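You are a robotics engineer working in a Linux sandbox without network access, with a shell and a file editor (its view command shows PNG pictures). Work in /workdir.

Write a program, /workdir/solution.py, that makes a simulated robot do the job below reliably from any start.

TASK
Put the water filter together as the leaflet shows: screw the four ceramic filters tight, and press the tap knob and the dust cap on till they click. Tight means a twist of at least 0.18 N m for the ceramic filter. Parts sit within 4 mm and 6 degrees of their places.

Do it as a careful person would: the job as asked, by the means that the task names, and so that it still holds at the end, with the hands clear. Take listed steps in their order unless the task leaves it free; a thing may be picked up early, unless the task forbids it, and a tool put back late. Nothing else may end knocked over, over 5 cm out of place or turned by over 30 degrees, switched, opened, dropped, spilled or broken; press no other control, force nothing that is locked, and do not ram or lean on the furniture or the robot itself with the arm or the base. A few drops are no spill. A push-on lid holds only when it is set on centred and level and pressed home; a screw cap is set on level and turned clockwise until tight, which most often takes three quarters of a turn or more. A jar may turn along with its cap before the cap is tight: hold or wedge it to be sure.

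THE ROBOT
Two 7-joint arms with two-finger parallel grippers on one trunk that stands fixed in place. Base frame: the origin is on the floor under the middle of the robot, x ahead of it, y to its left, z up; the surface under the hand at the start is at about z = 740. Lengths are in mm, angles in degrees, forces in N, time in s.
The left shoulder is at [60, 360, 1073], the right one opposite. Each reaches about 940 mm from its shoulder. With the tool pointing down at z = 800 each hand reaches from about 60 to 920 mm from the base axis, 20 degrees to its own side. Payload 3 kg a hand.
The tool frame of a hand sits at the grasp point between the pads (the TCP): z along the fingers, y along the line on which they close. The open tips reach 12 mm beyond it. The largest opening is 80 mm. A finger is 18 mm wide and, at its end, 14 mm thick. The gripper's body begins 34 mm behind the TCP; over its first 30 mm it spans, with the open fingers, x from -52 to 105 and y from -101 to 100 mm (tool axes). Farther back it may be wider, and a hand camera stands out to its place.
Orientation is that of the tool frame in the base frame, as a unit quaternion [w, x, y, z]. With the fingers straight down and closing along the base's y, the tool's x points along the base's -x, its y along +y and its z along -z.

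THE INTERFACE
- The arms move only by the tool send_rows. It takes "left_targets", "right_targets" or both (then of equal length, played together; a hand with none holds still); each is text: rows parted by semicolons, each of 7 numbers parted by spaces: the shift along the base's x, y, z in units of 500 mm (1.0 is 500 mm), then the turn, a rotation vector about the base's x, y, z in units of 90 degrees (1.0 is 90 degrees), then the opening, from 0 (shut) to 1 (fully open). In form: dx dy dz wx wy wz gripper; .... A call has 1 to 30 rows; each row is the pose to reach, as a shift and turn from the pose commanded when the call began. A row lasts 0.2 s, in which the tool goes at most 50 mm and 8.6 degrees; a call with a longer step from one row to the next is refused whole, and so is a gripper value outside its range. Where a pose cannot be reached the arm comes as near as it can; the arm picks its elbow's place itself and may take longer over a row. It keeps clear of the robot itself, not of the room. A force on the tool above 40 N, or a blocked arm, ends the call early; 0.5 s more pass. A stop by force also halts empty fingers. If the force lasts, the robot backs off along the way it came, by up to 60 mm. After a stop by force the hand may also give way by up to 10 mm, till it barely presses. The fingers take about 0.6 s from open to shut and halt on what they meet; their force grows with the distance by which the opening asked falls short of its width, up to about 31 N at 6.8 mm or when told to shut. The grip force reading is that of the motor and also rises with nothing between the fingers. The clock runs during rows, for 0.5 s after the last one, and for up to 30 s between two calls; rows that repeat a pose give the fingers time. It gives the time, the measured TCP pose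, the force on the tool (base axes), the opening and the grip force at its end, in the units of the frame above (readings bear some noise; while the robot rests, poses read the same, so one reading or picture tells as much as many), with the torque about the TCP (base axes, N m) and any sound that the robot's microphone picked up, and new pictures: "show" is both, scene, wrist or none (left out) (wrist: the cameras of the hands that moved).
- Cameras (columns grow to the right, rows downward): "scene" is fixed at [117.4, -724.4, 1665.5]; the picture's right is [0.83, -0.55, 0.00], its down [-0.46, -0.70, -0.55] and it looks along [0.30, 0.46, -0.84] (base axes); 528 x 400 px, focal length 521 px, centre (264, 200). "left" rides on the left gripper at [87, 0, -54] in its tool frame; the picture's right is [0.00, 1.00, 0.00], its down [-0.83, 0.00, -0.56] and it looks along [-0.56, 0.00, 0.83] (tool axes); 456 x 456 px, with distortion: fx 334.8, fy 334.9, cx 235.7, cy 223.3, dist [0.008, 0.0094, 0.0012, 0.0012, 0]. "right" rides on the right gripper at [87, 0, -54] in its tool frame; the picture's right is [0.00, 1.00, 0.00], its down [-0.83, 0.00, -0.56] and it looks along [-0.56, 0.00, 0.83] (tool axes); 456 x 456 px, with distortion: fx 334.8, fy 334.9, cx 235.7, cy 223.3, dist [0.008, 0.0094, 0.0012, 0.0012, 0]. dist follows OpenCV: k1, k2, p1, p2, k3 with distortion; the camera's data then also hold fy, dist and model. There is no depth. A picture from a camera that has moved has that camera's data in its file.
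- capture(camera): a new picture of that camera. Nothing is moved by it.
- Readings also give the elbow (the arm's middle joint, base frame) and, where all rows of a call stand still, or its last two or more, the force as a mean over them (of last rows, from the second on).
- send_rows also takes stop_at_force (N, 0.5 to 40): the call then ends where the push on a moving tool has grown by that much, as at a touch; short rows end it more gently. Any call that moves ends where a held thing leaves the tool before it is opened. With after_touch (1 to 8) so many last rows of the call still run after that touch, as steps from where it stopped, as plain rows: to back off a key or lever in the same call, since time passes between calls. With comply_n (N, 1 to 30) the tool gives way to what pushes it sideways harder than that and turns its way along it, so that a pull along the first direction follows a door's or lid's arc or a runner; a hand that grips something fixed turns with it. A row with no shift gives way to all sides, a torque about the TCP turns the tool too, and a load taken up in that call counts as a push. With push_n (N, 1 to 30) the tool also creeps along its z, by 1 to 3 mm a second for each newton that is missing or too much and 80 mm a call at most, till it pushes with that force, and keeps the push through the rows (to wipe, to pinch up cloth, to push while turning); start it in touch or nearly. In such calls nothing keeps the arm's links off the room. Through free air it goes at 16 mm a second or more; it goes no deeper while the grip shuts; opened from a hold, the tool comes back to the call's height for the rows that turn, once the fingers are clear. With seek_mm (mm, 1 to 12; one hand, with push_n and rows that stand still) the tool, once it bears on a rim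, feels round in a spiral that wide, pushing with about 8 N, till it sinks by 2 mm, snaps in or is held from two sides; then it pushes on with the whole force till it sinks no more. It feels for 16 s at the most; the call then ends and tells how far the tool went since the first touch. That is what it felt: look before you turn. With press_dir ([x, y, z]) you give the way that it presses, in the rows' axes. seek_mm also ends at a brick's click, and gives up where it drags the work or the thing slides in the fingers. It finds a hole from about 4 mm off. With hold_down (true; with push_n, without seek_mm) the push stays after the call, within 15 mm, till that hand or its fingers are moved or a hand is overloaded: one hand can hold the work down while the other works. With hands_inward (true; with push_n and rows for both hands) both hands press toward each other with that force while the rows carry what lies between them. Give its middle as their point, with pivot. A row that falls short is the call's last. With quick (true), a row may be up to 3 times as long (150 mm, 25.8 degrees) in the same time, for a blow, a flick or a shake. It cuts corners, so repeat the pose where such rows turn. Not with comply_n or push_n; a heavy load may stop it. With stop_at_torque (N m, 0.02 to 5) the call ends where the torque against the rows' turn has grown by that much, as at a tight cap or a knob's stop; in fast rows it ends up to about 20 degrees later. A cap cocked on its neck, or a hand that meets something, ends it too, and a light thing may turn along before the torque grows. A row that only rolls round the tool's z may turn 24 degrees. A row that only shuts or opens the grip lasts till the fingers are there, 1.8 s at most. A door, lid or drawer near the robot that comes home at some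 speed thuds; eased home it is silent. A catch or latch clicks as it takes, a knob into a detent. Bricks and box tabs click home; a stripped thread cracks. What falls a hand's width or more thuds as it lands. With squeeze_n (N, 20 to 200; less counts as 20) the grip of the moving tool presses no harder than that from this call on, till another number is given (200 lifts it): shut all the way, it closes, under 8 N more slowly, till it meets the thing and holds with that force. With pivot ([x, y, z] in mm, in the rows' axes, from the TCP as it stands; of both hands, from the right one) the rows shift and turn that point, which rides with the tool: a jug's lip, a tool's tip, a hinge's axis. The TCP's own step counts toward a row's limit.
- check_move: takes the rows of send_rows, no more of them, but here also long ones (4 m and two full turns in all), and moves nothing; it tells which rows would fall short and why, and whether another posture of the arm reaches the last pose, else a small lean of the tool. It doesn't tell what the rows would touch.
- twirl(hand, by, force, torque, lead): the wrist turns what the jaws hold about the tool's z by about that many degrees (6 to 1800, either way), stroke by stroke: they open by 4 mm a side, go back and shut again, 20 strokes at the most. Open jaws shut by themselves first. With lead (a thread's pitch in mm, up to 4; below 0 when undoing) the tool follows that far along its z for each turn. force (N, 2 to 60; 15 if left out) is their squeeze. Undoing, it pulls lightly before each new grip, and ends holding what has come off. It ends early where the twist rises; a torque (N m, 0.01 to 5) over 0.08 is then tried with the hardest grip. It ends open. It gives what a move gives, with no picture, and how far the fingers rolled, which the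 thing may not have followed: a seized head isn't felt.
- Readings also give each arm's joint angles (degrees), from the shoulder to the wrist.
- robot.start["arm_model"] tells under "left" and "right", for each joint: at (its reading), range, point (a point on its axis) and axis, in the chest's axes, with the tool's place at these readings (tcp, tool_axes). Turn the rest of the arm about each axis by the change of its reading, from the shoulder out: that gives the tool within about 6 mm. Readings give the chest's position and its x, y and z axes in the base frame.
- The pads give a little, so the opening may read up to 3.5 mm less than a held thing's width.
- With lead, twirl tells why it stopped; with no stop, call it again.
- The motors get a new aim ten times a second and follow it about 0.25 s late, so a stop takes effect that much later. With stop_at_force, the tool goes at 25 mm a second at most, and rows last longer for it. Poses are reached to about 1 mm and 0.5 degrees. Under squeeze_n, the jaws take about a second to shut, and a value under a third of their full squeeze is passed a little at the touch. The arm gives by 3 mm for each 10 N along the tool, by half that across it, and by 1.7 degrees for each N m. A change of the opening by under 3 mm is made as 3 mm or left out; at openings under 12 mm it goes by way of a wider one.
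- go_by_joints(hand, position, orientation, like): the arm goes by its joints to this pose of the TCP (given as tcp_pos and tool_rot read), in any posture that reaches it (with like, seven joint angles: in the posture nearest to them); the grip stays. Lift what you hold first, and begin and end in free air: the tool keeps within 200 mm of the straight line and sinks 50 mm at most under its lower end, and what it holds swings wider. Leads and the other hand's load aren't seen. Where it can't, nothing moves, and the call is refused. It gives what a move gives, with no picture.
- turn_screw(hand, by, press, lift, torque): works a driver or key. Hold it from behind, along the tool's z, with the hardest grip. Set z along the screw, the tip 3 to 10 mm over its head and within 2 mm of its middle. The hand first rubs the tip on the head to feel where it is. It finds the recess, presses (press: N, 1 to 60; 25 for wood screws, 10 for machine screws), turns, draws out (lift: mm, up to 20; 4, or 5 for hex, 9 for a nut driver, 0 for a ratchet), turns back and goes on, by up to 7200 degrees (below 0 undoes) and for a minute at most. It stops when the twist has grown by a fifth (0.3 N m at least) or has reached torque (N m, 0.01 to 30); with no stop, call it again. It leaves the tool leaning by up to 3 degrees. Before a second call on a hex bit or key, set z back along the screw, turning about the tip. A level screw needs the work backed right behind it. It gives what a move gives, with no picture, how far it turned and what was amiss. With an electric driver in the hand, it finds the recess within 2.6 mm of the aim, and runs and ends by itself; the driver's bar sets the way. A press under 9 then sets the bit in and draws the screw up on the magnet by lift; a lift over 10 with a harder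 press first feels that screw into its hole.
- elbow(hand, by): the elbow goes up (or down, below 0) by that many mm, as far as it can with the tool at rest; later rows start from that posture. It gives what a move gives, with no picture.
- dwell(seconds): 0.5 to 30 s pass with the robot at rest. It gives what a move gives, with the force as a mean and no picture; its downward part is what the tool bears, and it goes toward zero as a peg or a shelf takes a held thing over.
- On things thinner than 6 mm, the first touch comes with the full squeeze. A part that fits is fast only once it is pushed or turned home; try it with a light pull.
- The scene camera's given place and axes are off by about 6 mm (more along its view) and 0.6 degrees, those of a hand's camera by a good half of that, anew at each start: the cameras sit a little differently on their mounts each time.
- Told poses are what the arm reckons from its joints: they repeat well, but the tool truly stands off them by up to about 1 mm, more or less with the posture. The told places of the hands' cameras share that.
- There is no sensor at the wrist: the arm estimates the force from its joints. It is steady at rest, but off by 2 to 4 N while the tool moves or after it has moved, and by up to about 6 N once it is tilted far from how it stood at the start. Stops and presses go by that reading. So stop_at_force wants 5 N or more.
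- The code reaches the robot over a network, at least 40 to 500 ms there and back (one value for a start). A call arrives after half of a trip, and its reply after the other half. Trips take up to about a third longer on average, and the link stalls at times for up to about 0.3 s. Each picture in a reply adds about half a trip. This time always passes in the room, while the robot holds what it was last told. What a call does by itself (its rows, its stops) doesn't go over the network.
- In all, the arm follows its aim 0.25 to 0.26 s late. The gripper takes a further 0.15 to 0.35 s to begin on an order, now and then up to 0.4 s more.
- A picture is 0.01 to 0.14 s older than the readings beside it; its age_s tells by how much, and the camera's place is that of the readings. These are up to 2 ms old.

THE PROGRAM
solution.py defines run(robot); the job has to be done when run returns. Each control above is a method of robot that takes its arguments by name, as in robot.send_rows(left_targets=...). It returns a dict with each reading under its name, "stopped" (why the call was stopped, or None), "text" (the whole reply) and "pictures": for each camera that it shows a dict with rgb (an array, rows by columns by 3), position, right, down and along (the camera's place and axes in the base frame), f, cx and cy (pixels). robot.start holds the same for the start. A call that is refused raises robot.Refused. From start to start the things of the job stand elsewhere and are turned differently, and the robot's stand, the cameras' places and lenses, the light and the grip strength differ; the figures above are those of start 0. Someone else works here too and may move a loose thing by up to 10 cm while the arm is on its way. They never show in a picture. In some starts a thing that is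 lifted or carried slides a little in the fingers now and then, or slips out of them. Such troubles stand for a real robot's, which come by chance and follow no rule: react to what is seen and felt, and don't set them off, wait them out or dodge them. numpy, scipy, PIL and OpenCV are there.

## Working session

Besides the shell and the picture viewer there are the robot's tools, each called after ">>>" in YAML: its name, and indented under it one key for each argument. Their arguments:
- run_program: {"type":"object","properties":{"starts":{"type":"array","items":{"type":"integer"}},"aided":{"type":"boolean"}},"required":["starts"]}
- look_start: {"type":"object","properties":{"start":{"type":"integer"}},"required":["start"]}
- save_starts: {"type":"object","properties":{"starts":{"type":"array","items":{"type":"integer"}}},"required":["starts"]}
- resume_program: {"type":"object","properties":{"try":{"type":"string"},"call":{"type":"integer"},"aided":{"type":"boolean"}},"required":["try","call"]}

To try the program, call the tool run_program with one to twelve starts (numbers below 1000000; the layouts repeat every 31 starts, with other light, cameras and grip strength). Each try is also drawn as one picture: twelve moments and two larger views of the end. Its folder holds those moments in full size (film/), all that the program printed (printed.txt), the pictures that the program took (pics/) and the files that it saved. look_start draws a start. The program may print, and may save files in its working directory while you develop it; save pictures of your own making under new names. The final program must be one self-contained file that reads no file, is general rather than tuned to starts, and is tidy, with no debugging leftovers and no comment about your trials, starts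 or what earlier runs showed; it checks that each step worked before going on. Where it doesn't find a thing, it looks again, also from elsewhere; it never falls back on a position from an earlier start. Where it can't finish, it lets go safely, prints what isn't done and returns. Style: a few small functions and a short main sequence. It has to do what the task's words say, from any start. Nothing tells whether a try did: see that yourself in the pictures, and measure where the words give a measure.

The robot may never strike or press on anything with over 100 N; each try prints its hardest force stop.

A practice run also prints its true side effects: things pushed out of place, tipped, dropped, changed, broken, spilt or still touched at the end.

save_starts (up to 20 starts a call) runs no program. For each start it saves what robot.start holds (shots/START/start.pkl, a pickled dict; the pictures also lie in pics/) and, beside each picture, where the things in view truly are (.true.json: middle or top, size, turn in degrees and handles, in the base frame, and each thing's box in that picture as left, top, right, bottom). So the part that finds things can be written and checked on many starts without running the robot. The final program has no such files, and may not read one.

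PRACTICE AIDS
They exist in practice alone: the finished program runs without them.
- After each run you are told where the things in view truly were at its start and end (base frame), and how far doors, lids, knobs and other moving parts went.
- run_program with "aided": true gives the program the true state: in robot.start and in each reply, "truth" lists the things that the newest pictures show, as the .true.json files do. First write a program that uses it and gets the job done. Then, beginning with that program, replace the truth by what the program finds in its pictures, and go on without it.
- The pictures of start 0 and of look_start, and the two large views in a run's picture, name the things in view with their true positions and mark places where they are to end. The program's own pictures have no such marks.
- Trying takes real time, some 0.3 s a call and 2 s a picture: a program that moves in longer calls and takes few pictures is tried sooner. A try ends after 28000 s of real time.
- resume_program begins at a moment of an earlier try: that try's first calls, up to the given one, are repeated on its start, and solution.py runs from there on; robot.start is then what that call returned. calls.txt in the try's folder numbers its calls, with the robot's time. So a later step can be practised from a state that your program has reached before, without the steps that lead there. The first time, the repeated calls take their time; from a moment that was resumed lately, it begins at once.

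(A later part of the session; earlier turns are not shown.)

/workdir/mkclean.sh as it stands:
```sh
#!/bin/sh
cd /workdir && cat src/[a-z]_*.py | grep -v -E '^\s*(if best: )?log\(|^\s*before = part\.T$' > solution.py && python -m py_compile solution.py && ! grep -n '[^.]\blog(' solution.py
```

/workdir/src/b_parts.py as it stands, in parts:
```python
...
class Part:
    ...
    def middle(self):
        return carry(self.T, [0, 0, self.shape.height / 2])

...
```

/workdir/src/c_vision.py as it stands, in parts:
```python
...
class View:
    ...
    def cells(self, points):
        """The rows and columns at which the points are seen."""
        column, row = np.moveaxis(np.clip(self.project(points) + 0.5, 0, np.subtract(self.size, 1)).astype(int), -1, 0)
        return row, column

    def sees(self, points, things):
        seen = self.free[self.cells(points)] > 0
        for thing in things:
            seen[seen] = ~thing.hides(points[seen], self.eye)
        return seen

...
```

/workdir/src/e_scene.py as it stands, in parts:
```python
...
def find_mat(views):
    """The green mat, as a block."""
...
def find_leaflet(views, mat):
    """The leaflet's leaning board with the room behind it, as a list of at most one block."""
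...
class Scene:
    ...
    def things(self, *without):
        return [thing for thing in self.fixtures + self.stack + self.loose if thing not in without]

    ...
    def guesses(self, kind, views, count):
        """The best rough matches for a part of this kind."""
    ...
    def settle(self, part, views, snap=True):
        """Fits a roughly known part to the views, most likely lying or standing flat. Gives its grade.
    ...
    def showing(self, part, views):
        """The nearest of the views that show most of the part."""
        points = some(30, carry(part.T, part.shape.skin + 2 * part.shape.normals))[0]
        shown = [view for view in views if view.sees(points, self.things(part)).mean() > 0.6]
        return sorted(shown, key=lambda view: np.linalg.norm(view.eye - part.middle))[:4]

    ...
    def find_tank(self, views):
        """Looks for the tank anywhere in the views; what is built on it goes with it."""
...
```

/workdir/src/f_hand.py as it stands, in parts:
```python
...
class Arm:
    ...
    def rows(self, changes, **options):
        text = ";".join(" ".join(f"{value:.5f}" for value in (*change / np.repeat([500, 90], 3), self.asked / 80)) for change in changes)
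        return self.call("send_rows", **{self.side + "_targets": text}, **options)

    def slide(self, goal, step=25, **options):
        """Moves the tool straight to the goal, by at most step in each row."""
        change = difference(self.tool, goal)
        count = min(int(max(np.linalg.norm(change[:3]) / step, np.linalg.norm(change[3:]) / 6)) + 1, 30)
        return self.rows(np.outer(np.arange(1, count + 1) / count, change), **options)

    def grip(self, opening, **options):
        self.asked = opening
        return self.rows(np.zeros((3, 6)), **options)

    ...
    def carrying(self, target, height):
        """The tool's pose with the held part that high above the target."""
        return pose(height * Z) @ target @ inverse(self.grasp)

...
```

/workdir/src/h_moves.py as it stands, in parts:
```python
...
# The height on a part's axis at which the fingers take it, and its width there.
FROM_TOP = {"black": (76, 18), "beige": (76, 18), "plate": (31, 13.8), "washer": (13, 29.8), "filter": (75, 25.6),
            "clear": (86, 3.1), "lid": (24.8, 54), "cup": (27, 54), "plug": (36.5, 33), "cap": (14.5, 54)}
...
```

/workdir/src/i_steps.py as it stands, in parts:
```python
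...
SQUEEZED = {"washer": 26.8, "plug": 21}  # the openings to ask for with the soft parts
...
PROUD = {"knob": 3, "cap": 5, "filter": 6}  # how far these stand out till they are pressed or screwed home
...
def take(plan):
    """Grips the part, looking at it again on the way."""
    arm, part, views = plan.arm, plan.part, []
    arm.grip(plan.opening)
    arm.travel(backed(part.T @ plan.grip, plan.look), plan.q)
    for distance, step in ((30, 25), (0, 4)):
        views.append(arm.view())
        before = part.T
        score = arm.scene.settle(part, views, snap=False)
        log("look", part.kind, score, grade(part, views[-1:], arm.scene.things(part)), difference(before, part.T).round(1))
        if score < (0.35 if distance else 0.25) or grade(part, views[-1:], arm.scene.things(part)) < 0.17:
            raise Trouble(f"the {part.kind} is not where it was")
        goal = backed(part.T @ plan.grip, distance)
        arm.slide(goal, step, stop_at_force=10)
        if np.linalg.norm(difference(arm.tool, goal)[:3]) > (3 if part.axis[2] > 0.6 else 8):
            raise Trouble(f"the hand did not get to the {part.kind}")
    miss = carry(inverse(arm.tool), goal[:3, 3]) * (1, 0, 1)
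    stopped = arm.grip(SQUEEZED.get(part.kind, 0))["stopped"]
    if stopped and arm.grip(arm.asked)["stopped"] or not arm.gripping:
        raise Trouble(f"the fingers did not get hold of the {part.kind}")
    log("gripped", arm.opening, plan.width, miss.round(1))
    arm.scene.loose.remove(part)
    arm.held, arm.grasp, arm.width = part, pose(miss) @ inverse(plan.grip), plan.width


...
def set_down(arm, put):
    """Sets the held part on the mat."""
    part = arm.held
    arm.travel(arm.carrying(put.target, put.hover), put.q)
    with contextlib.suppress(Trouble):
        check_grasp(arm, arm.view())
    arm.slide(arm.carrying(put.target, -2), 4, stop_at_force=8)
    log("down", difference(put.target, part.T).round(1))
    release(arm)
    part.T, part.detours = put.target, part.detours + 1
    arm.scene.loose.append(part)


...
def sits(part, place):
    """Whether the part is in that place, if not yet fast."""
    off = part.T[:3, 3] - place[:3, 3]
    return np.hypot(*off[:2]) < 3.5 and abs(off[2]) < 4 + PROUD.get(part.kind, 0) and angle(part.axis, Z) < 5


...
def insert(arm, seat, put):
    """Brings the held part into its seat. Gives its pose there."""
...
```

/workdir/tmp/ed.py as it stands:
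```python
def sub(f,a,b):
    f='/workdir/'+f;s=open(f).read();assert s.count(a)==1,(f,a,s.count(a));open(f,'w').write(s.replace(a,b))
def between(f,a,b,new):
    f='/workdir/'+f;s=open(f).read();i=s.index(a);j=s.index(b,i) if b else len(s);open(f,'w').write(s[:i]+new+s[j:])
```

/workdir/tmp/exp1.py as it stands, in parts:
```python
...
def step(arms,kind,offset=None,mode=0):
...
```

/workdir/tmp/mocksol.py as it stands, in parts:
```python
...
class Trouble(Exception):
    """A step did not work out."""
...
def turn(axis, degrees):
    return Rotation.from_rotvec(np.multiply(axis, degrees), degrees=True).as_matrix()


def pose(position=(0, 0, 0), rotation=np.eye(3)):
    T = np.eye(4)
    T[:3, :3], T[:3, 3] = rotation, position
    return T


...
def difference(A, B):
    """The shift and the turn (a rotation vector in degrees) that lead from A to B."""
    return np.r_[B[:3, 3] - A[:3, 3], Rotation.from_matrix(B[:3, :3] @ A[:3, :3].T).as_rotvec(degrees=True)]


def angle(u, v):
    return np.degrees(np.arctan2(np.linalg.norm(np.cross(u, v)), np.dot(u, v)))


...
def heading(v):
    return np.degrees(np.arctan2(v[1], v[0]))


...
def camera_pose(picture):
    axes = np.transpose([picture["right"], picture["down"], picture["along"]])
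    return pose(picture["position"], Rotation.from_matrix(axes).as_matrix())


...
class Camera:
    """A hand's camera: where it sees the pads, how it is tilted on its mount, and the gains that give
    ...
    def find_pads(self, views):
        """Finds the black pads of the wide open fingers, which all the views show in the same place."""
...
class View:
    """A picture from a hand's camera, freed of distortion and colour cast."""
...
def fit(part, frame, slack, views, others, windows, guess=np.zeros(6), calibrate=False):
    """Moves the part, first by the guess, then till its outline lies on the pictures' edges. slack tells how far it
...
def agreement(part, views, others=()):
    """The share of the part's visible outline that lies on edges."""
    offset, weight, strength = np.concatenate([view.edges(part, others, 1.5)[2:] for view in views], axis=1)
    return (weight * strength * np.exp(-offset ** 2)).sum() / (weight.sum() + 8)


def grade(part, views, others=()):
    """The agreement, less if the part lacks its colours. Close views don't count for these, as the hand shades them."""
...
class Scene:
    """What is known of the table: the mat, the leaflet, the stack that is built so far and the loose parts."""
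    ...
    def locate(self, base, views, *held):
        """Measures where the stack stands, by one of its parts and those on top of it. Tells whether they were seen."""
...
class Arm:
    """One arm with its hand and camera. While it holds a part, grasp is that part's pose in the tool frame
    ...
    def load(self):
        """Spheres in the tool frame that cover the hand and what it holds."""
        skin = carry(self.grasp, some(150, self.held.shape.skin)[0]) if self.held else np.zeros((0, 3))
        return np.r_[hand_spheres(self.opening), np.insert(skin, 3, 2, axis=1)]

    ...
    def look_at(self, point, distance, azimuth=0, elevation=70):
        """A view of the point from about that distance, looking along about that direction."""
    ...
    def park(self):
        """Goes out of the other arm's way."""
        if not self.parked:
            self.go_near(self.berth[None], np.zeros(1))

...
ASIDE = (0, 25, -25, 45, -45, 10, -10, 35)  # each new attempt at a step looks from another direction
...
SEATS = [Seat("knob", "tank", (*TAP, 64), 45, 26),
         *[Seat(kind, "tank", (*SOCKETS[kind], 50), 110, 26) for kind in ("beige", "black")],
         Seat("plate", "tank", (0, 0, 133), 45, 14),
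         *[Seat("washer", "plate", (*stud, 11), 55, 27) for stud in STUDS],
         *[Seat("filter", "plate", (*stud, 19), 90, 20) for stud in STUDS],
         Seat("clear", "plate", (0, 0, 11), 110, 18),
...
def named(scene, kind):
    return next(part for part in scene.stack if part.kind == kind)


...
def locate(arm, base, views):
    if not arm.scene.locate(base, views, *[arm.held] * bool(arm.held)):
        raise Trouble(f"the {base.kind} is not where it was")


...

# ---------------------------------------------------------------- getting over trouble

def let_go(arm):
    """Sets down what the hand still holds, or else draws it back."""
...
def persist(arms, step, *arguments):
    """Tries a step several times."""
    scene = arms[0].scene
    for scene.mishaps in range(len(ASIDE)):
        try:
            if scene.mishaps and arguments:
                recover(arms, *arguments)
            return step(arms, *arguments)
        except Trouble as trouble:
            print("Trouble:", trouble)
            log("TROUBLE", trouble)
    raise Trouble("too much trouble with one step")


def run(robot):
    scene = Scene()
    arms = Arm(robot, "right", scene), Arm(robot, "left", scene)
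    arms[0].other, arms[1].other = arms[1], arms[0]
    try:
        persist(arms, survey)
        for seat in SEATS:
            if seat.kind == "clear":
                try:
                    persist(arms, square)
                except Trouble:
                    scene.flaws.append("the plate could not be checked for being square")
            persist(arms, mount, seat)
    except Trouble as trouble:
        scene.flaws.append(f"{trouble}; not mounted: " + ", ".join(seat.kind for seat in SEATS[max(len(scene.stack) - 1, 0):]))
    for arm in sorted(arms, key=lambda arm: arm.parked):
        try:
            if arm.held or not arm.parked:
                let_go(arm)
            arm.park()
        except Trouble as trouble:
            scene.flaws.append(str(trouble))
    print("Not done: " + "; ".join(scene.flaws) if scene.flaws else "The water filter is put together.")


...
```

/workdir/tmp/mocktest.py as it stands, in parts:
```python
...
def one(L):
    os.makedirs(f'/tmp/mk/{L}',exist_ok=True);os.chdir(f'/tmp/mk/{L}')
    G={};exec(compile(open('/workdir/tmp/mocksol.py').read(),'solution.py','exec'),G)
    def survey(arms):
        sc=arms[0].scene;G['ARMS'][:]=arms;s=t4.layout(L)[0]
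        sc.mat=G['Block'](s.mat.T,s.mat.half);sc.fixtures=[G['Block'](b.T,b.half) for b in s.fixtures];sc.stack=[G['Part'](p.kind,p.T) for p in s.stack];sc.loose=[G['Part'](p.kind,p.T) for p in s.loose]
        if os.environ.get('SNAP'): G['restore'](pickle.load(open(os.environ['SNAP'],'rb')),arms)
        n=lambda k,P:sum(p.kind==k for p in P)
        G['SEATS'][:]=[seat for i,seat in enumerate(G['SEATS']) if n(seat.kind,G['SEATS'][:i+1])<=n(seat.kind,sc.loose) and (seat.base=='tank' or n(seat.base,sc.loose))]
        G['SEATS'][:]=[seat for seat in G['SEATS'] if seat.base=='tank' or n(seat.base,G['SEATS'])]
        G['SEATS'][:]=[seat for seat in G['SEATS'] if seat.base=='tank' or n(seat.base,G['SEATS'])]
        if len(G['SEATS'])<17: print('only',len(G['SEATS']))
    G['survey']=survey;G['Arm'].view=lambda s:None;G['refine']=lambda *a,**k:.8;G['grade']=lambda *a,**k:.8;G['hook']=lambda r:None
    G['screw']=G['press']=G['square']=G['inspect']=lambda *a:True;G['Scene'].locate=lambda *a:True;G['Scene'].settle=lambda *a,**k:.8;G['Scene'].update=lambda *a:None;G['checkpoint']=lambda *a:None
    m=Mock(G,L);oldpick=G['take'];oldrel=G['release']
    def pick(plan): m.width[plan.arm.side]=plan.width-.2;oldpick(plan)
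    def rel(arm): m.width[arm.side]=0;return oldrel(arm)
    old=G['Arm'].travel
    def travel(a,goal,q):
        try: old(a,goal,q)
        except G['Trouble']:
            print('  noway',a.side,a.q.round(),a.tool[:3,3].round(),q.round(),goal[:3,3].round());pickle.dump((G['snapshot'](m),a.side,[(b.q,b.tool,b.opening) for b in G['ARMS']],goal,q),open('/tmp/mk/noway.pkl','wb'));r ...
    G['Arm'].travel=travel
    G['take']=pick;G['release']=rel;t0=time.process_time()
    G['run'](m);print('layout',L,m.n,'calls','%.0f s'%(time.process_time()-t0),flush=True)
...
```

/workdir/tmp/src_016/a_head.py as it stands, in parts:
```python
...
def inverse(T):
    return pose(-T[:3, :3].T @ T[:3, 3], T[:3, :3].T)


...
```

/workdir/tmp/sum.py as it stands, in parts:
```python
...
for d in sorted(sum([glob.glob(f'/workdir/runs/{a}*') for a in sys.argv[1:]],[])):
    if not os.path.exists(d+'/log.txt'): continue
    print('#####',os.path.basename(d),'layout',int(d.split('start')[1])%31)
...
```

View /workdir/tmp/a.png

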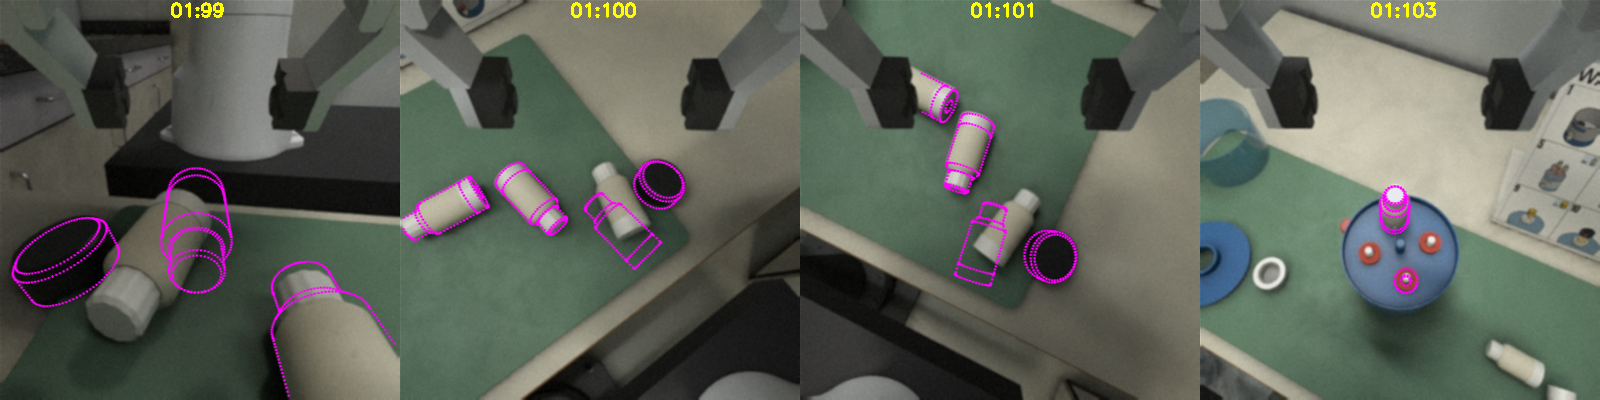

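```bash
cd /workdir; export OMP_NUM_THREADS=1 OPENBLAS_NUM_THREADS=1; python - <<'E'
import sys;sys.path.insert(0,'tmp')
from ed import *
sub('src/c_vision.py','''        seen = self.free[self.cells(points)] > 0
''','''        """Whether each point is in the picture, near enough to be measured and hidden by none of the things."""
        seen = (self.free[self.cells(points)] > 0) & (np.linalg.norm(points - self.eye, axis=1) < 650)
''')
sub('src/f_hand.py','''    def grip(self, opening''','''    def land(self, goal, force):
        """Slides to the goal more and more slowly, so that a touch near it is gentle."""
        self.rows(np.outer(1 - np.linspace(1, 0, 15)[1:] ** 2, difference(self.tool, goal)), stop_at_force=force)

    def grip(self, opening''')
sub('src/h_moves.py','"filter": (75, 25.6),','"filter": (76, 25.6),')
sub('src/i_steps.py','''    for distance, step in ((30, 25), (0, 4)):
''','''    for distance in (30, 0):
''')
sub('src/i_steps.py','''        arm.slide(goal, step, stop_at_force=10)
''','''        arm.land(goal, 10)
''')
sub('src/i_steps.py','''    stopped = arm.grip(SQUEEZED.get(part.kind, 0))["stopped"]
    if stopped and arm.grip(arm.asked)["stopped"] or not arm.gripping:
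''','''    if all(arm.grip(SQUEEZED.get(part.kind, 0))["stopped"] for _ in range(4)) or not arm.gripping:
''')
sub('src/i_steps.py','arm.slide(arm.carrying(put.target, -2), 4, stop_at_force=8)','arm.land(arm.carrying(put.target, -2), 8)')
sub('src/i_steps.py','''    off = part.T[:3, 3] - place[:3, 3]
    return np.hypot(*off[:2]) < 3.5 and abs(off[2]) < 4 + PROUD.get(part.kind, 0) and angle(part.axis, Z) < 5
''','''    off = part.middle - Part(part.kind, place).middle
    return np.hypot(*off[:2]) < 3.5 and abs(off[2]) < 4 + PROUD.get(part.kind, 0) and angle(part.axis, Z) < 6
''')
E
for f in runs/0[12]*/log.txt; do grep -a -B1 "TROUBLE.*slipped" $f | grep -a -v "TROUBLE\|^--" | sed "s|^|$(dirname $f | cut -d/ -f2) |" | sed 's/\[[^]]*\] -> \[[^]]*\]//' | cut -c1-130; done; grep -a -c gripped runs/0[12]*/log.txt | awk -F: '{s+=$2} END {print s}'; grep -a -c gripped runs/02[2-9]*/log.txt | sed 's|runs/||; s|/log.txt||' | tr '\n' ' '
```

```text
016_start34   80   REFUSED go_by_joints  [598.0, 249.0, 1014.0] the washer slipped
016_start34  162   REFUSED go_by_joints  [620.0, 250.0, 920.0] the washer slipped
017_start34  116   REFUSED go_by_joints  [479.0, 150.0, 1066.0] the black slipped
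017_start34  150   REFUSED send_rows [20.0, 9.0, 6.0, 143.0, -1.0, 28.0, -65.0] -> 0 0 the black slipped
017_start34  175   REFUSED send_rows [16.0, 10.0, 10.0, 144.0, -4.0, 27.0, -31.0] -> 0 0 the black slipped
017_start34  216   REFUSED go_by_joints  [619.0, -12.0, 1002.0] the washer slipped
017_start34  342   REFUSED go_by_joints  [559.0, -150.0, 875.0] the filter slipped
022_start64  174   REFUSED go_by_joints  [560.0, -42.0, 1003.0] the washer slipped
022_start68  111   REFUSED send_rows [37.0, -4.0, 10.0, 158.0, -1.0, 38.0, -4.0] -> 0 0 the black slipped
022_start68  328   REFUSED go_by_joints  [519.0, 252.0, 1069.0] the filter slipped
022_start68  422   REFUSED send_rows [13.0, 10.0, 0.0, 143.0, -0.0, 27.0, -104.0] -> 0 0 the filter slipped
025_start40  186   REFUSED send_rows [-8.0, 20.0, 18.0, 141.0, -19.0, 20.0, -59.0] -> 0 0 the plug slipped
025_start40  227   REFUSED send_rows [2.0, 24.0, 10.0, 127.0, -7.0, 30.0, 52.0] -> 0 0 the plug slipped
025_start64   30   REFUSED go_by_joints  [517.0, -16.0, 1089.0] the clear slipped
025_start66   79   REFUSED send_rows [27.0, 20.0, -10.0, 141.0, 10.0, 20.0, -8.0] -> 0 0 the plug slipped
027_start66   98   REFUSED send_rows [-6.0, 23.0, 3.0, 130.0, 46.0, 36.0, -128.0] -> 0 0 the filter slipped
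027_start68  334   REFUSED go_by_joints  [511.0, -119.0, 1101.0] the clear slipped
028_start50   87   REFUSED go_by_joints  [432.0, -111.0, 1009.0] the knob slipped
028_start92  224   REFUSED go_by_joints  [583.0, -172.0, 987.0] the black slipped
029_start114  206   REFUSED send_rows [6.0, -4.0, -1.0, 160.0, 1.0, 23.0, 4.0] -> 0 0 the filter slipped
029_start93  277   REFUSED go_by_joints  [486.0, -20.0, 1085.0] the lid slipped
540
022_start62:3 022_start64:20 022_start66:1 022_start67:14 022_start68:33 022_start69:19 023_start66:0 024_start69:0 025_start40:12 025_start64:12 025_start66:11 026_start67:7 026_start69:6 027_start62:31 027_start66:25 027_start67:26 027_start68:25 028_start49:7 028_start50:25 028_start60:23 028_start92:31 029_start101:22 029_start105:22 029_start111:21 029_start114:26 029_start93:25 
```

```bash
cd /workdir; export OMP_NUM_THREADS=1 OPENBLAS_NUM_THREADS=1; python - <<'E'
import sys;sys.path.insert(0,'tmp')
from ed import *
sub('src/i_steps.py','''# ---------------------------------------------------------------- getting over trouble
''','''def review(arms):
    """Looks from a distance whether the finished filter stands as it was built."""
    arm, scene = arms[0], arms[0].scene
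    arm.other.park()
    locate(arm, named(scene, "lid"), [arm.look_at(named(scene, "clear").middle, 400, 50 + ASIDE[scene.mishaps], 40)])


# ---------------------------------------------------------------- getting over trouble
''')
between('src/i_steps.py','def run(robot):',None,'''def withdraw(arms):
    """Lets go of everything and takes the hands away."""
    for arm in sorted(arms, key=lambda arm: arm.parked):
        try:
            if arm.held or not arm.parked:
                let_go(arm)
            arm.park()
        except Trouble as trouble:
            arm.scene.flaws.append(str(trouble))


def run(robot):
    scene = Scene()
    arms = Arm(robot, "right", scene), Arm(robot, "left", scene)
    arms[0].other, arms[1].other = arms[1], arms[0]
    try:
        persist(arms, survey)
        for seat in SEATS:
            if seat.kind == "clear":
                try:
                    persist(arms, square)
                except Trouble:
                    scene.flaws.append("the plate could not be checked for being square")
            persist(arms, mount, seat)
        persist(arms, review)
    except Trouble as trouble:
        scene.flaws += [str(trouble)] + [f"{seat.kind} not mounted" for seat in SEATS[max(len(scene.stack) - 1, 0):]]
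        withdraw(arms)
    print("Not done: " + "; ".join(scene.flaws) if scene.flaws else "The water filter is put together.")
''')
sub('src/i_steps.py','raise Trouble("too much trouble with one step")','raise Trouble(f"the step \'{step.__name__}\' kept failing")')
E
./mk.sh; cp solution.py tmp/mocksol.py; cd tmp; sed -i "s/G\['screw'\]=G\['press'\]=/G['screw']=G['press']=/" mocktest.py; SNAP=/workdir/runs/029_start93/state_52.pkl python mocktest.py 0; ls ../runs/029_start93/state* | head -3; cd ..; ./mkclean.sh
```

```text
The water filter is put together.
layout 0 416 calls 78 s
../runs/029_start93/state_119.pkl
../runs/029_start93/state_159.pkl
../runs/029_start93/state_171.pkl
71:# Middle and reach of each colour in log(red / green), log(blue / green) and brightness.
```

>>> run_program:
  starts: [94,95,96,100,102,103]

```text
start 94: the program ran to its end; ended at 1597 s after 852 calls; force stops 1, the hardest at 40 N; side effects: none; picture: runs/030_start94/film.png
truly, at the start (base frame, mm): steel filter tank middle [522.0, 70.0, 819.0], turned -90.0 degrees; black cartridge middle [331.0, -198.0, 789.0], turned -69.0 degrees; beige cartridge middle [309.0, 2.0, 789.0], turned -162.0 degrees; blue filter plate middle [649.0, 257.0, 769.0], turned 177.0 degrees; red rubber washer middle [331.0, -112.0, 753.0], turned -102.0 degrees; red rubber washer middle [437.0, -469.0, 744.0], turned -19.0 degrees; red rubber washer middle [518.0, -386.0, 753.0], turned -112.0 degrees; red rubber washer middle [339.0, -353.0, 753.0], turned 66.0 degrees; clear upper tank middle [605.0, 466.0, 798.0], turned -52.0 degrees; blue filter lid middle [392.0, 360.0, 762.0], turned -90.0 degrees; white filler cup middle [378.0, 143.0, 762.0], turned 147.0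 degrees; yellow felt plug middle [386.0, 509.0, 766.0], turned 158.0 degrees; red tap knob middle [387.0, -206.0, 762.0], turned -13.0 degrees; ceramic filter middle [562.0, -42.0, 767.0], turned 11.0 degrees; ceramic filter middle [404.0, -52.0, 768.0], turned 174.0 degrees; ceramic filter middle [471.0, -94.0, 768.0], turned 176.0 degrees
truly, at the end (base frame, mm): steel filter tank middle [522.0, 73.0, 819.0], turned -93.0 degrees; blue filter plate middle [541.0, 72.0, 902.0], turned 177.0 degrees; red rubber washer middle [512.0, 105.0, 897.0], turned -40.0 degrees; red rubber washer middle [569.0, 41.0, 897.0], turned 93.0 degrees; clear upper tank middle [542.0, 72.0, 942.0], turned -127.0 degrees; blue filter lid middle [544.0, 71.0, 997.0], turned -124.0 degrees; white filler cup middle [545.0, 71.0, 1010.0], turned 145.0 degrees; yellow felt plug middle [544.0, 71.0, 1018.0], turned 95.0 degrees; red tap knob middle [442.0, 78.0, 831.0], turned 173.0 degrees; ceramic filter middle [510.0, 44.0, 941.0], turned -115.0 degrees; ceramic filter middle [569.0, 41.0, 941.0], turned -117.0 degrees; ceramic filter middle [513.0, 104.0, 941.0], turned -79.0 degrees; black dust cap middle [545.0, 71.0, 1034.0], turned 61.0 degrees
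Trouble: the filter slipped
Trouble: the filter slipped
The water filter is put together.

start 95: the program ran to its end; ended at 1939 s after 815 calls; force stops 0; side effects: none; picture: runs/030_start95/film.png
truly, at the start (base frame, mm): steel filter tank middle [573.0, -9.0, 819.0], turned -90.0 degrees; black cartridge middle [380.0, -38.0, 789.0], turned 170.0 degrees; beige cartridge middle [583.0, -503.0, 780.0], turned 129.0 degrees; blue filter plate middle [654.0, 165.0, 769.0], turned -2.0 degrees; red rubber washer middle [694.0, -452.0, 753.0], turned -177.0 degrees; red rubber washer middle [375.0, -95.0, 753.0], turned 112.0 degrees; red rubber washer middle [377.0, -468.0, 753.0], turned 160.0 degrees; red rubber washer middle [526.0, -350.0, 753.0], turned -77.0 degrees; clear upper tank middle [675.0, 423.0, 796.0], turned -54.0 degrees; blue filter lid middle [443.0, 201.0, 762.0], turned 93.0 degrees; white filler cup middle [482.0, 458.0, 760.0], turned 30.0 degrees; yellow felt plug middle [394.0, 492.0, 757.0], turned 109.0 degrees; red tap knob middle [562.0, -400.0, 762.0], turned 72.0 degrees; ceramic filter middle [377.0, -323.0, 768.0], turned 77.0 degrees; ceramic filter middle [468.0, -147.0, 768.0], turned -157.0 degrees; ceramic filter middle [619.0, -350.0, 768.0], turned -166.0 degrees
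truly, at the end (base frame, mm): steel filter tank middle [574.0, -6.0, 819.0], turned -92.0 degrees; blue filter plate middle [593.0, -8.0, 902.0], turned -1.0 degrees; red rubber washer middle [623.0, -39.0, 897.0], turned 92.0 degrees; clear upper tank middle [593.0, -8.0, 942.0], turned -85.0 degrees; blue filter lid middle [594.0, -8.0, 997.0], turned 76.0 degrees; white filler cup middle [594.0, -7.0, 1010.0], turned -87.0 degrees; yellow felt plug middle [595.0, -7.0, 1018.0], turned -62.0 degrees; red tap knob middle [493.0, -3.0, 831.0], turned 136.0 degrees; ceramic filter middle [563.0, 23.0, 941.0], turned -130.0 degrees; ceramic filter middle [562.0, -37.0, 941.0], turned -163.0 degrees; ceramic filter middle [622.0, -38.0, 941.0], turned -121.0 degrees; black dust cap middle [594.0, -7.0, 1034.0], turned 13.0 degrees
Trouble: the beige slipped
The water filter is put together.

start 96: the program ran to its end; ended at 827 s after 433 calls; force stops 1, the hardest at 40 N; side effects: none; picture: runs/030_start96/film.png
truly, at the start (base frame, mm): steel filter tank middle [572.0, 20.0, 819.0], turned -90.0 degrees; black cartridge middle [416.0, 42.0, 789.0], turned 162.0 degrees; beige cartridge middle [415.0, -475.0, 780.0], turned -58.0 degrees; blue filter plate middle [645.0, 197.0, 769.0], turned -95.0 degrees; red rubber washer middle [348.0, -398.0, 752.0], turned 80.0 degrees; red rubber washer middle [601.0, -367.0, 753.0], turned 133.0 degrees; red rubber washer middle [532.0, -502.0, 744.0], turned 39.0 degrees; red rubber washer middle [513.0, -421.0, 753.0], turned -136.0 degrees; clear upper tank middle [662.0, 423.0, 798.0], turned -17.0 degrees; blue filter lid middle [419.0, 303.0, 762.0], turned 162.0 degrees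; white filler cup middle [360.0, 141.0, 762.0], turned 56.0 degrees; yellow felt plug middle [458.0, 590.0, 757.0], turned 87.0 degrees; red tap knob middle [653.0, -167.0, 762.0], turned 25.0 degrees; ceramic filter middle [452.0, -248.0, 767.0], turned 163.0 degrees; ceramic filter middle [513.0, -265.0, 767.0], turned 89.0 degrees; ceramic filter middle [611.0, -302.0, 767.0], turned 123.0 degrees
truly, at the end (base frame, mm): steel filter tank middle [576.0, 16.0, 819.0], turned -86.0 degrees; black cartridge middle [416.0, 42.0, 789.0], turned 162.0 degrees; beige cartridge middle [415.0, -475.0, 780.0], turned -58.0 degrees; blue filter plate middle [645.0, 197.0, 769.0], turned -95.0 degrees; red rubber washer middle [348.0, -398.0, 752.0], turned 80.0 degrees; red rubber washer middle [601.0, -367.0, 753.0], turned 133.0 degrees; red rubber washer middle [532.0, -502.0, 744.0], turned 39.0 degrees; red rubber washer middle [513.0, -421.0, 753.0], turned -136.0 degrees; clear upper tank middle [662.0, 423.0, 798.0], turned -17.0 degrees; blue filter lid middle [419.0, 303.0, 762.0], turned 162.0 degrees; white filler cup middle [360.0, 141.0, 762.0], turned 56.0 degrees; yellow felt plug middle [458.0, 590.0, 757.0], turned 87.0 degrees; red tap knob middle [691.0, 25.0, 766.0], turned -179.0 degrees; ceramic filter middle [453.0, -248.0, 767.0], turned 163.0 degrees; ceramic filter middle [513.0, -264.0, 767.0], turned 89.0 degrees; ceramic filter middle [610.0, -300.0, 768.0], turned 123.0 degrees
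Trouble: the knob is not where it was
Trouble: the left arm was stopped: stopped (left hand): the force on the tool passed its limit at 40 N (the readings are from after the stop); the commanded pose is now the measured one
Trouble: no grip brings the knob to its seat
Trouble: the tank is not where it was
Trouble: the knob does not sit as it should
Trouble: the knob is not where it was
Trouble: the knob could not be gripped where it was
Trouble: the knob could not be gripped where it was
Not done: the step 'mount' kept failing; knob not mounted; beige not mounted; black not mounted; plate not mounted; washer not mounted; washer not mounted; washer not mounted; washer not mounted; filter not mounted; filter not mounted; filter not mounted; filter not mounted; clear not mounted; lid not mounted; cup not mounted; plug not mounted; cap not mounted

start 100: the program ran to its end; ended at 1776 s after 914 calls; force stops 0; side effects: none; picture: runs/030_start100/film.png
truly, at the start (base frame, mm): steel filter tank middle [572.0, 20.0, 819.0], turned -90.0 degrees; black cartridge middle [578.0, -281.0, 789.0], turned 179.0 degrees; beige cartridge middle [445.0, -136.0, 789.0], turned -11.0 degrees; blue filter plate middle [665.0, 220.0, 769.0], turned -91.0 degrees; red rubber washer middle [369.0, 22.0, 753.0], turned -169.0 degrees; red rubber washer middle [389.0, -265.0, 753.0], turned 161.0 degrees; red rubber washer middle [638.0, -168.0, 753.0], turned -73.0 degrees; red rubber washer middle [612.0, -339.0, 753.0], turned 28.0 degrees; clear upper tank middle [672.0, 409.0, 798.0], turned -84.0 degrees; blue filter lid middle [442.0, 310.0, 762.0], turned -90.0 degrees; white filler cup middle [483.0, 181.0, 762.0], turned -124.0 degrees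; yellow felt plug middle [545.0, 516.0, 757.0], turned -177.0 degrees; red tap knob middle [381.0, -459.0, 753.0], turned -152.0 degrees; ceramic filter middle [386.0, -39.0, 767.0], turned 123.0 degrees; ceramic filter middle [575.0, -114.0, 767.0], turned 107.0 degrees; ceramic filter middle [689.0, -91.0, 767.0], turned 95.0 degrees
truly, at the end (base frame, mm): steel filter tank middle [571.0, 26.0, 819.0], turned -90.0 degrees; blue filter plate middle [588.0, 27.0, 902.0], turned -90.0 degrees; red rubber washer middle [618.0, -2.0, 897.0], turned -159.0 degrees; red rubber washer middle [558.0, -3.0, 897.0], turned -95.0 degrees; clear upper tank middle [589.0, 27.0, 942.0], turned -144.0 degrees; blue filter lid middle [589.0, 27.0, 997.0], turned -119.0 degrees; white filler cup middle [589.0, 27.0, 1010.0], turned -139.0 degrees; yellow felt plug middle [589.0, 27.0, 1018.0], turned 133.0 degrees; red tap knob middle [490.0, 26.0, 831.0], turned 134.0 degrees; ceramic filter middle [558.0, 57.0, 941.0], turned -110.0 degrees; ceramic filter middle [618.0, -3.0, 941.0], turned -149.0 degrees; ceramic filter middle [558.0, -3.0, 941.0], turned -151.0 degrees; ceramic filter middle [618.0, 57.0, 941.0], turned -137.0 degrees; black dust cap middle [589.0, 27.0, 1034.0], turned 127.0 degrees
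Trouble: the black slipped
Trouble: the fingers did not get hold of the washer
Trouble: the plate is not where it was
The water filter is put together.

start 102: the program ran to its end; ended at 1711 s after 808 calls; force stops 1, the hardest at 40 N; side effects: none; picture: runs/030_start102/film.png
truly, at the start (base frame, mm): steel filter tank middle [518.0, 75.0, 819.0], turned -89.0 degrees; black cartridge middle [436.0, -483.0, 780.0], turned -38.0 degrees; beige cartridge middle [569.0, -254.0, 789.0], turned 141.0 degrees; blue filter plate middle [596.0, 263.0, 769.0], turned -100.0 degrees; red rubber washer middle [309.0, -154.0, 753.0], turned 45.0 degrees; red rubber washer middle [404.0, -80.0, 753.0], turned 61.0 degrees; red rubber washer middle [516.0, -136.0, 753.0], turned -16.0 degrees; red rubber washer middle [456.0, -120.0, 753.0], turned -71.0 degrees; clear upper tank middle [604.0, 505.0, 797.0], turned -149.0 degrees; blue filter lid middle [384.0, 364.0, 762.0], turned -89.0 degrees; white filler cup middle [324.0, 201.0, 762.0], turned 18.0 degrees; yellow felt plug middle [394.0, 571.0, 757.0], turned 179.0 degrees; red tap knob middle [306.0, -247.0, 762.0], turned 63.0 degrees; ceramic filter middle [460.0, -298.0, 768.0], turned 176.0 degrees; ceramic filter middle [395.0, -254.0, 768.0], turned 91.0 degrees; ceramic filter middle [344.0, -65.0, 768.0], turned -15.0 degrees
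truly, at the end (base frame, mm): steel filter tank middle [520.0, 77.0, 819.0], turned -92.0 degrees; blue filter plate middle [539.0, 77.0, 902.0], turned 178.0 degrees; red rubber washer middle [507.0, 48.0, 897.0], turned -71.0 degrees; clear upper tank middle [539.0, 77.0, 942.0], turned 165.0 degrees; blue filter lid middle [540.0, 77.0, 997.0], turned -121.0 degrees; white filler cup middle [539.0, 76.0, 1010.0], turned -59.0 degrees; yellow felt plug middle [540.0, 76.0, 1018.0], turned -89.0 degrees; red tap knob middle [440.0, 80.0, 831.0], turned -141.0 degrees; ceramic filter middle [510.0, 108.0, 941.0], turned -73.0 degrees; ceramic filter middle [568.0, 46.0, 941.0], turned -120.0 degrees; ceramic filter middle [508.0, 48.0, 941.0], turned -90.0 degrees; black dust cap middle [539.0, 76.0, 1034.0], turned -60.0 degrees
Trouble: the filter is not where it was
The water filter is put together.

start 103: the program ran to its end; ended at 1498 s after 767 calls; force stops 0; side effects: none; picture: runs/030_start103/film.png
truly, at the start (base frame, mm): steel filter tank middle [573.0, -30.0, 819.0], turned -90.0 degrees; black cartridge middle [361.0, -218.0, 789.0], turned 149.0 degrees; beige cartridge middle [645.0, -447.0, 789.0], turned 75.0 degrees; blue filter plate middle [618.0, 160.0, 769.0], turned -90.0 degrees; red rubber washer middle [374.0, -132.0, 753.0], turned 105.0 degrees; red rubber washer middle [597.0, -199.0, 753.0], turned -12.0 degrees; red rubber washer middle [472.0, -420.0, 753.0], turned 71.0 degrees; red rubber washer middle [424.0, -216.0, 753.0], turned 61.0 degrees; clear upper tank middle [629.0, 444.0, 797.0], turned -10.0 degrees; blue filter lid middle [442.0, 260.0, 762.0], turned -90.0 degrees; white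 filler cup middle [381.0, -33.0, 762.0], turned 12.0 degrees; yellow felt plug middle [413.0, 503.0, 757.0], turned -154.0 degrees; red tap knob middle [493.0, -327.0, 762.0], turned 45.0 degrees; ceramic filter middle [535.0, -158.0, 767.0], turned 53.0 degrees; ceramic filter middle [432.0, -280.0, 767.0], turned -6.0 degrees; ceramic filter middle [669.0, -507.0, 765.0], turned 174.0 degrees
truly, at the end (base frame, mm): steel filter tank middle [573.0, -27.0, 819.0], turned -91.0 degrees; blue filter plate middle [592.0, -27.0, 902.0], turned -90.0 degrees; red rubber washer middle [622.0, -58.0, 897.0], turned 88.0 degrees; red rubber washer middle [563.0, 3.0, 897.0], turned 79.0 degrees; clear upper tank middle [593.0, -27.0, 942.0], turned -85.0 degrees; blue filter lid middle [594.0, -28.0, 997.0], turned -105.0 degrees; white filler cup middle [595.0, -29.0, 1010.0], turned -1.0 degrees; yellow felt plug middle [595.0, -29.0, 1018.0], turned 32.0 degrees; red tap knob middle [493.0, -26.0, 831.0], turned 149.0 degrees; ceramic filter middle [622.0, -57.0, 941.0], turned -135.0 degrees; ceramic filter middle [562.0, 3.0, 941.0], turned -103.0 degrees; ceramic filter middle [622.0, 3.0, 941.0], turned -139.0 degrees; ceramic filter middle [562.0, -57.0, 941.0], turned -132.0 degrees; black dust cap middle [595.0, -29.0, 1034.0], turned -22.0 degrees
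The water filter is put together.
```

View /workdir/runs/030_start96/film.png

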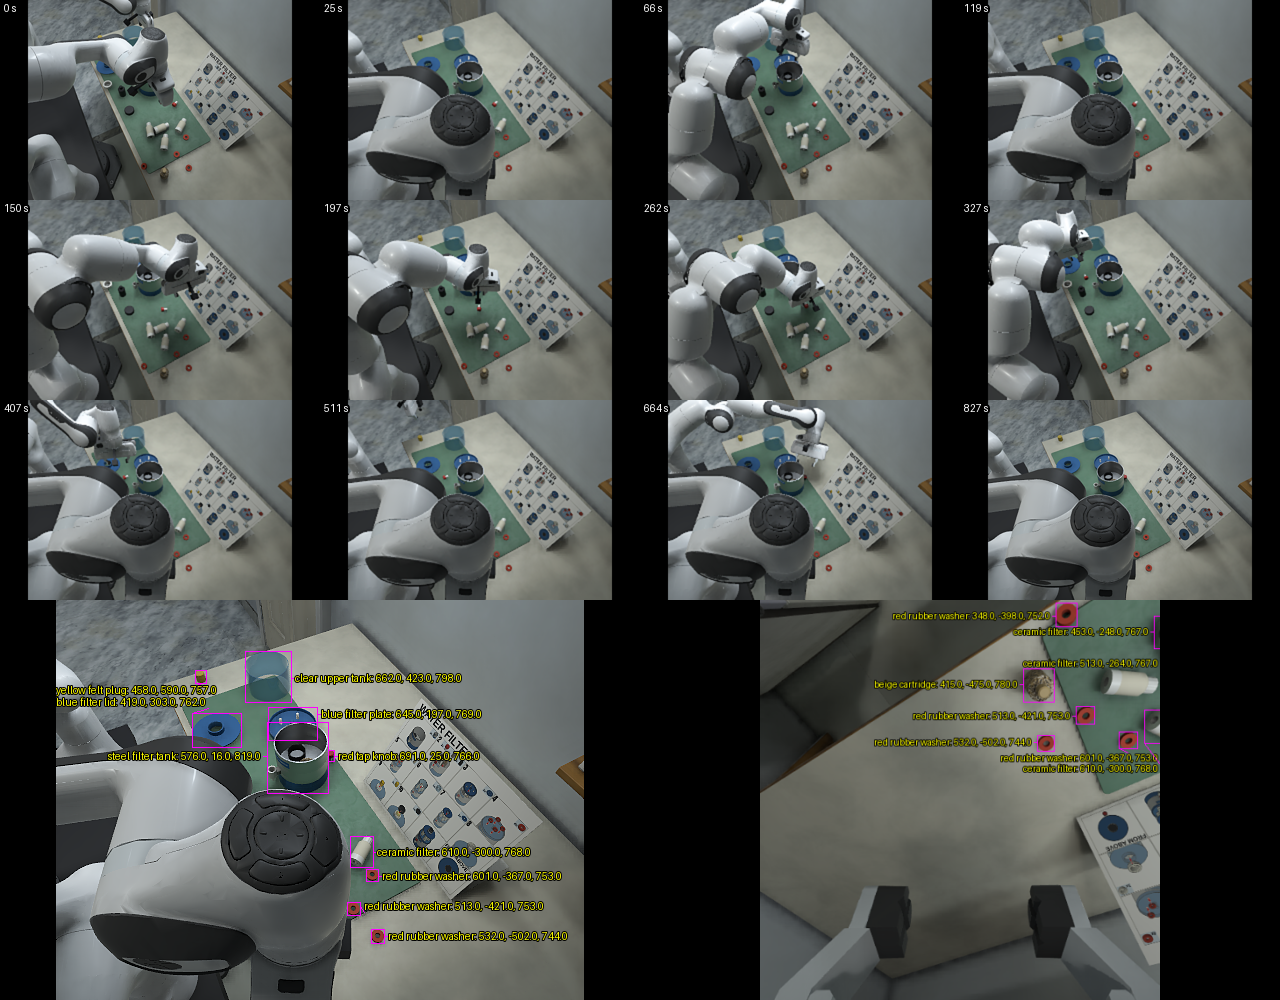

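```bash
cd /workdir; ls runs/030_start96/pics | head -12; ls runs/030_start96/pics | wc -l; cat runs/030_start96/pics/$(ls runs/030_start96/pics | sed -n 9p) | head -c 700; cat tmp/t11.py | head -30
```

```text
000_left.json
000_left.png
000_right.json
000_right.png
000_scene.json
000_scene.png
003_right.json
003_right.png
007_left.json
007_left.png
010_left.json
010_left.png
282
{"position": [401.5, 259.2, 1269.8], "right": [0.0036, 1.0, 0.0035], "down": [0.9656, -0.0043, 0.2604], "along": [0.2604, 0.0024, -0.9656], "f": 334.8, "cx": 235.7, "cy": 223.3, "fy": 334.9, "dist": [0.008, 0.0094, 0.0012, 0.0012, 0], "model": "radial", "age_s": 0.044}from vlib import *
import time
np.set_printoptions(suppress=True,linewidth=170,precision=1)
LOGS=[]
def log(*a): LOGS.append(a)
import vlib;vlib.log=log
def scene_of(v):
    d=v.d['snap'];s=Scene();s.mat=Block(*d['mat']);s.fixtures=[Block(*b) for b in d['leaf']];s.stack=[Part(*p) for p in d['stack']];s.loose=[Part(*p) for p in d['loose']];return s
if __name__=='__main__':
  for a in sys.argv[1:]:
    r,idx=a.split(':')
    for i in map(int,idx.split(',')):
        v=loadview(r,i);s=scene_of(v);pl=named(s,'plate');t=[t for t in v.d['truth'] if t['name']=='blue filter plate']
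        if not t: continue
        err=lambda:np.r_[pl.middle-t[0]['centre'],(heading(pl.T[:,0])-t[0]['yaw']+45)%90-45]
        e0=err();t0=time.time();ok=s.locate(pl,[v],*[v.held]*bool(v.held))
        print(r[-2:],i,sum(p.kind=='filter' for p in s.stack),'before',e0,'after',err(),'%.2f %.1fs'%(LOGS[-1][2],time.time()-t0))
```

```bash
cd /workdir/tmp; export OMP_NUM_THREADS=1 OPENBLAS_NUM_THREADS=1; cat > t30.py <<'E'
from t25 import *
import json
def pics(run):
    out=[]
    for f in sorted(glob.glob(f'/workdir/runs/{run}/pics/*.png')):
        if 'scene' in f: continue
        p=json.load(open(f[:-3]+'json'));p['rgb']=cv2.imread(f)[:,:,::-1];p['side']=f.split('_')[-1][:-4];p['n']=int(f.split('/')[-1].split('_')[0]);out.append(p)
    return out
def cleanviews(run,n=20,opening=80):
    P=pics(run);cams={p['side']:Camera(p) for p in P[:2]};V=[]
    for p in P[2:2+n]:
        v=View(p,cams[p['side']],camera_pose(p)@inverse(NOM),opening);v.side=p['side'];v.n=p['n'];V.append(v)
    for c in cams.values(): c.find_pads([v for v in V[:12] if v.camera is c])
    s=Scene();s.mat=find_mat(V[:12]);s.fixtures=find_leaflet(V[:12],s.mat)
    return V,s
if __name__=='__main__':
  for run in sys.argv[1:]:
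    V,s=cleanviews(run);out=[]
    for p in s.guesses('tank',V[:12],8):
        h=heading(p.T[:,0])
        if near:=s.showing(p,V[:12]): sc=s.settle(p,near);out.append((p.middle[:2].round().tolist(),round(h),round(heading(p.T[:,0])),round(float(sc),2),[V.index(v) for v in near]))
    print(run,out)
    s.find_tank(V[:12]);t=s.stack[0];print('found',t.middle,heading(t.T[:,0]))
    for d in (0,180):
        u=Part('tank',t.T@pose(rotation=turn(Z,d)))
        for W in (V[:12],V[12:16],V[16:20]):
            w=Part('tank',u.T);W=s.showing(t,W);fit(w,w.T,[5,5,.3,.1,.1,5],W,(),(12,8,5,3,2));print(d,round(agreement(w,W),2),round(grade(w,W),2),round(heading(w.T[:,0])),end=' | ')
    print()
E
python t30.py 030_start96 030_start94 030_start95 030_start100
```

```text
030_start96 [([588.0, 21.0], 0, 0, 0.4, [6, 11, 1]), ([646.0, 194.0], -20, -26, 0.07, [5, 4, 6, 1]), ([613.0, 31.0], -120, -120, 0.09, [6, 11, 1]), ([288.0, 216.0], -40, -40, 0.1, [1]), ([330.0, -457.0], -80, -80, 0.08, [7, 0]), ([348.0, -505.0], -60, -64, 0.1, [7, 0]), ([335.0, 107.0], -40, -39, 0.06, [1])]
found [588.3  20.6 819. ] 0.4467392950844149
0 0.45 0.4 0 | 0 0.54 0.46 1 | 0 0.48 0.42 0 | 180 0.47 0.47 -180 | 180 0.56 0.56 -179 | 180 0.5 0.5 180 | 
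030_start94 [([539.0, 72.0], 180, -180, 0.67, [11, 6, 1]), ([510.0, 55.0], -120, -118, 0.15, [11, 6, 1]), ([519.0, 15.0], -40, -38, 0.09, [11, 6, 10, 1]), ([564.0, 31.0], 60, 63, 0.12, [11, 6, 1]), ([564.0, 58.0], 120, 118, 0.15, [11, 6, 1]), ([312.0, -258.0], 180, -179, 0.13, [9, 0]), ([265.0, -115.0], 60, 61, 0.13, [9])]
found [538.8  72.  819. ] -179.84296255437508
0 0.67 0.67 -180 | 0 0.56 0.56 -180 | 0 0.51 0.51 -180 | 180 0.65 0.61 0 | 180 0.54 0.48 1 | 180 0.5 0.43 0 | 
030_start95 [([588.0, -8.0], 180, -180, 0.56, [6, 11, 0, 1]), ([609.0, -17.0], 140, 139, 0.15, [6, 11, 0, 1]), ([654.0, 163.0], -20, -23, 0.08, [5, 4, 1]), ([605.0, 13.0], -120, -118, 0.11, [6, 11, 1]), ([570.0, -23.0], -120, -123, 0.1, [6, 11, 0, 1]), ([284.0, -75.0], -20, -20, 0.13, [0]), ([339.0, -516.0], -60, -58, 0.1, [7, 0]), ([640.0, 7.0], 140, 141, 0.09, [6, 11, 1])]
found [588.3  -8.3 819. ] -179.95312164409611
0 0.55 0.55 -180 | 0 0.7 0.7 180 | 0 0.48 0.48 180 | 180 0.54 0.49 0 | 180 0.67 0.6 0 | 180 0.48 0.4 -1 | 
030_start100 [([591.0, 21.0], 180, 180, 0.52, [6, 11, 1, 0]), ([611.0, 5.0], -60, -58, 0.15, [11, 6, 1, 0]), ([276.0, 433.0], 80, 78, 0.13, [1]), ([290.0, -61.0], 40, 42, 0.13, [0]), ([275.0, -118.0], 20, 21, 0.12, [0])]
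found [590.8  20.7 819. ] 179.75099211791348
0 0.52 0.52 180 | 0 0.58 0.58 -180 | 0 0.61 0.61 180 | 180 0.5 0.45 -1 | 180 0.56 0.49 1 | 180 0.6 0.51 0 | 
```

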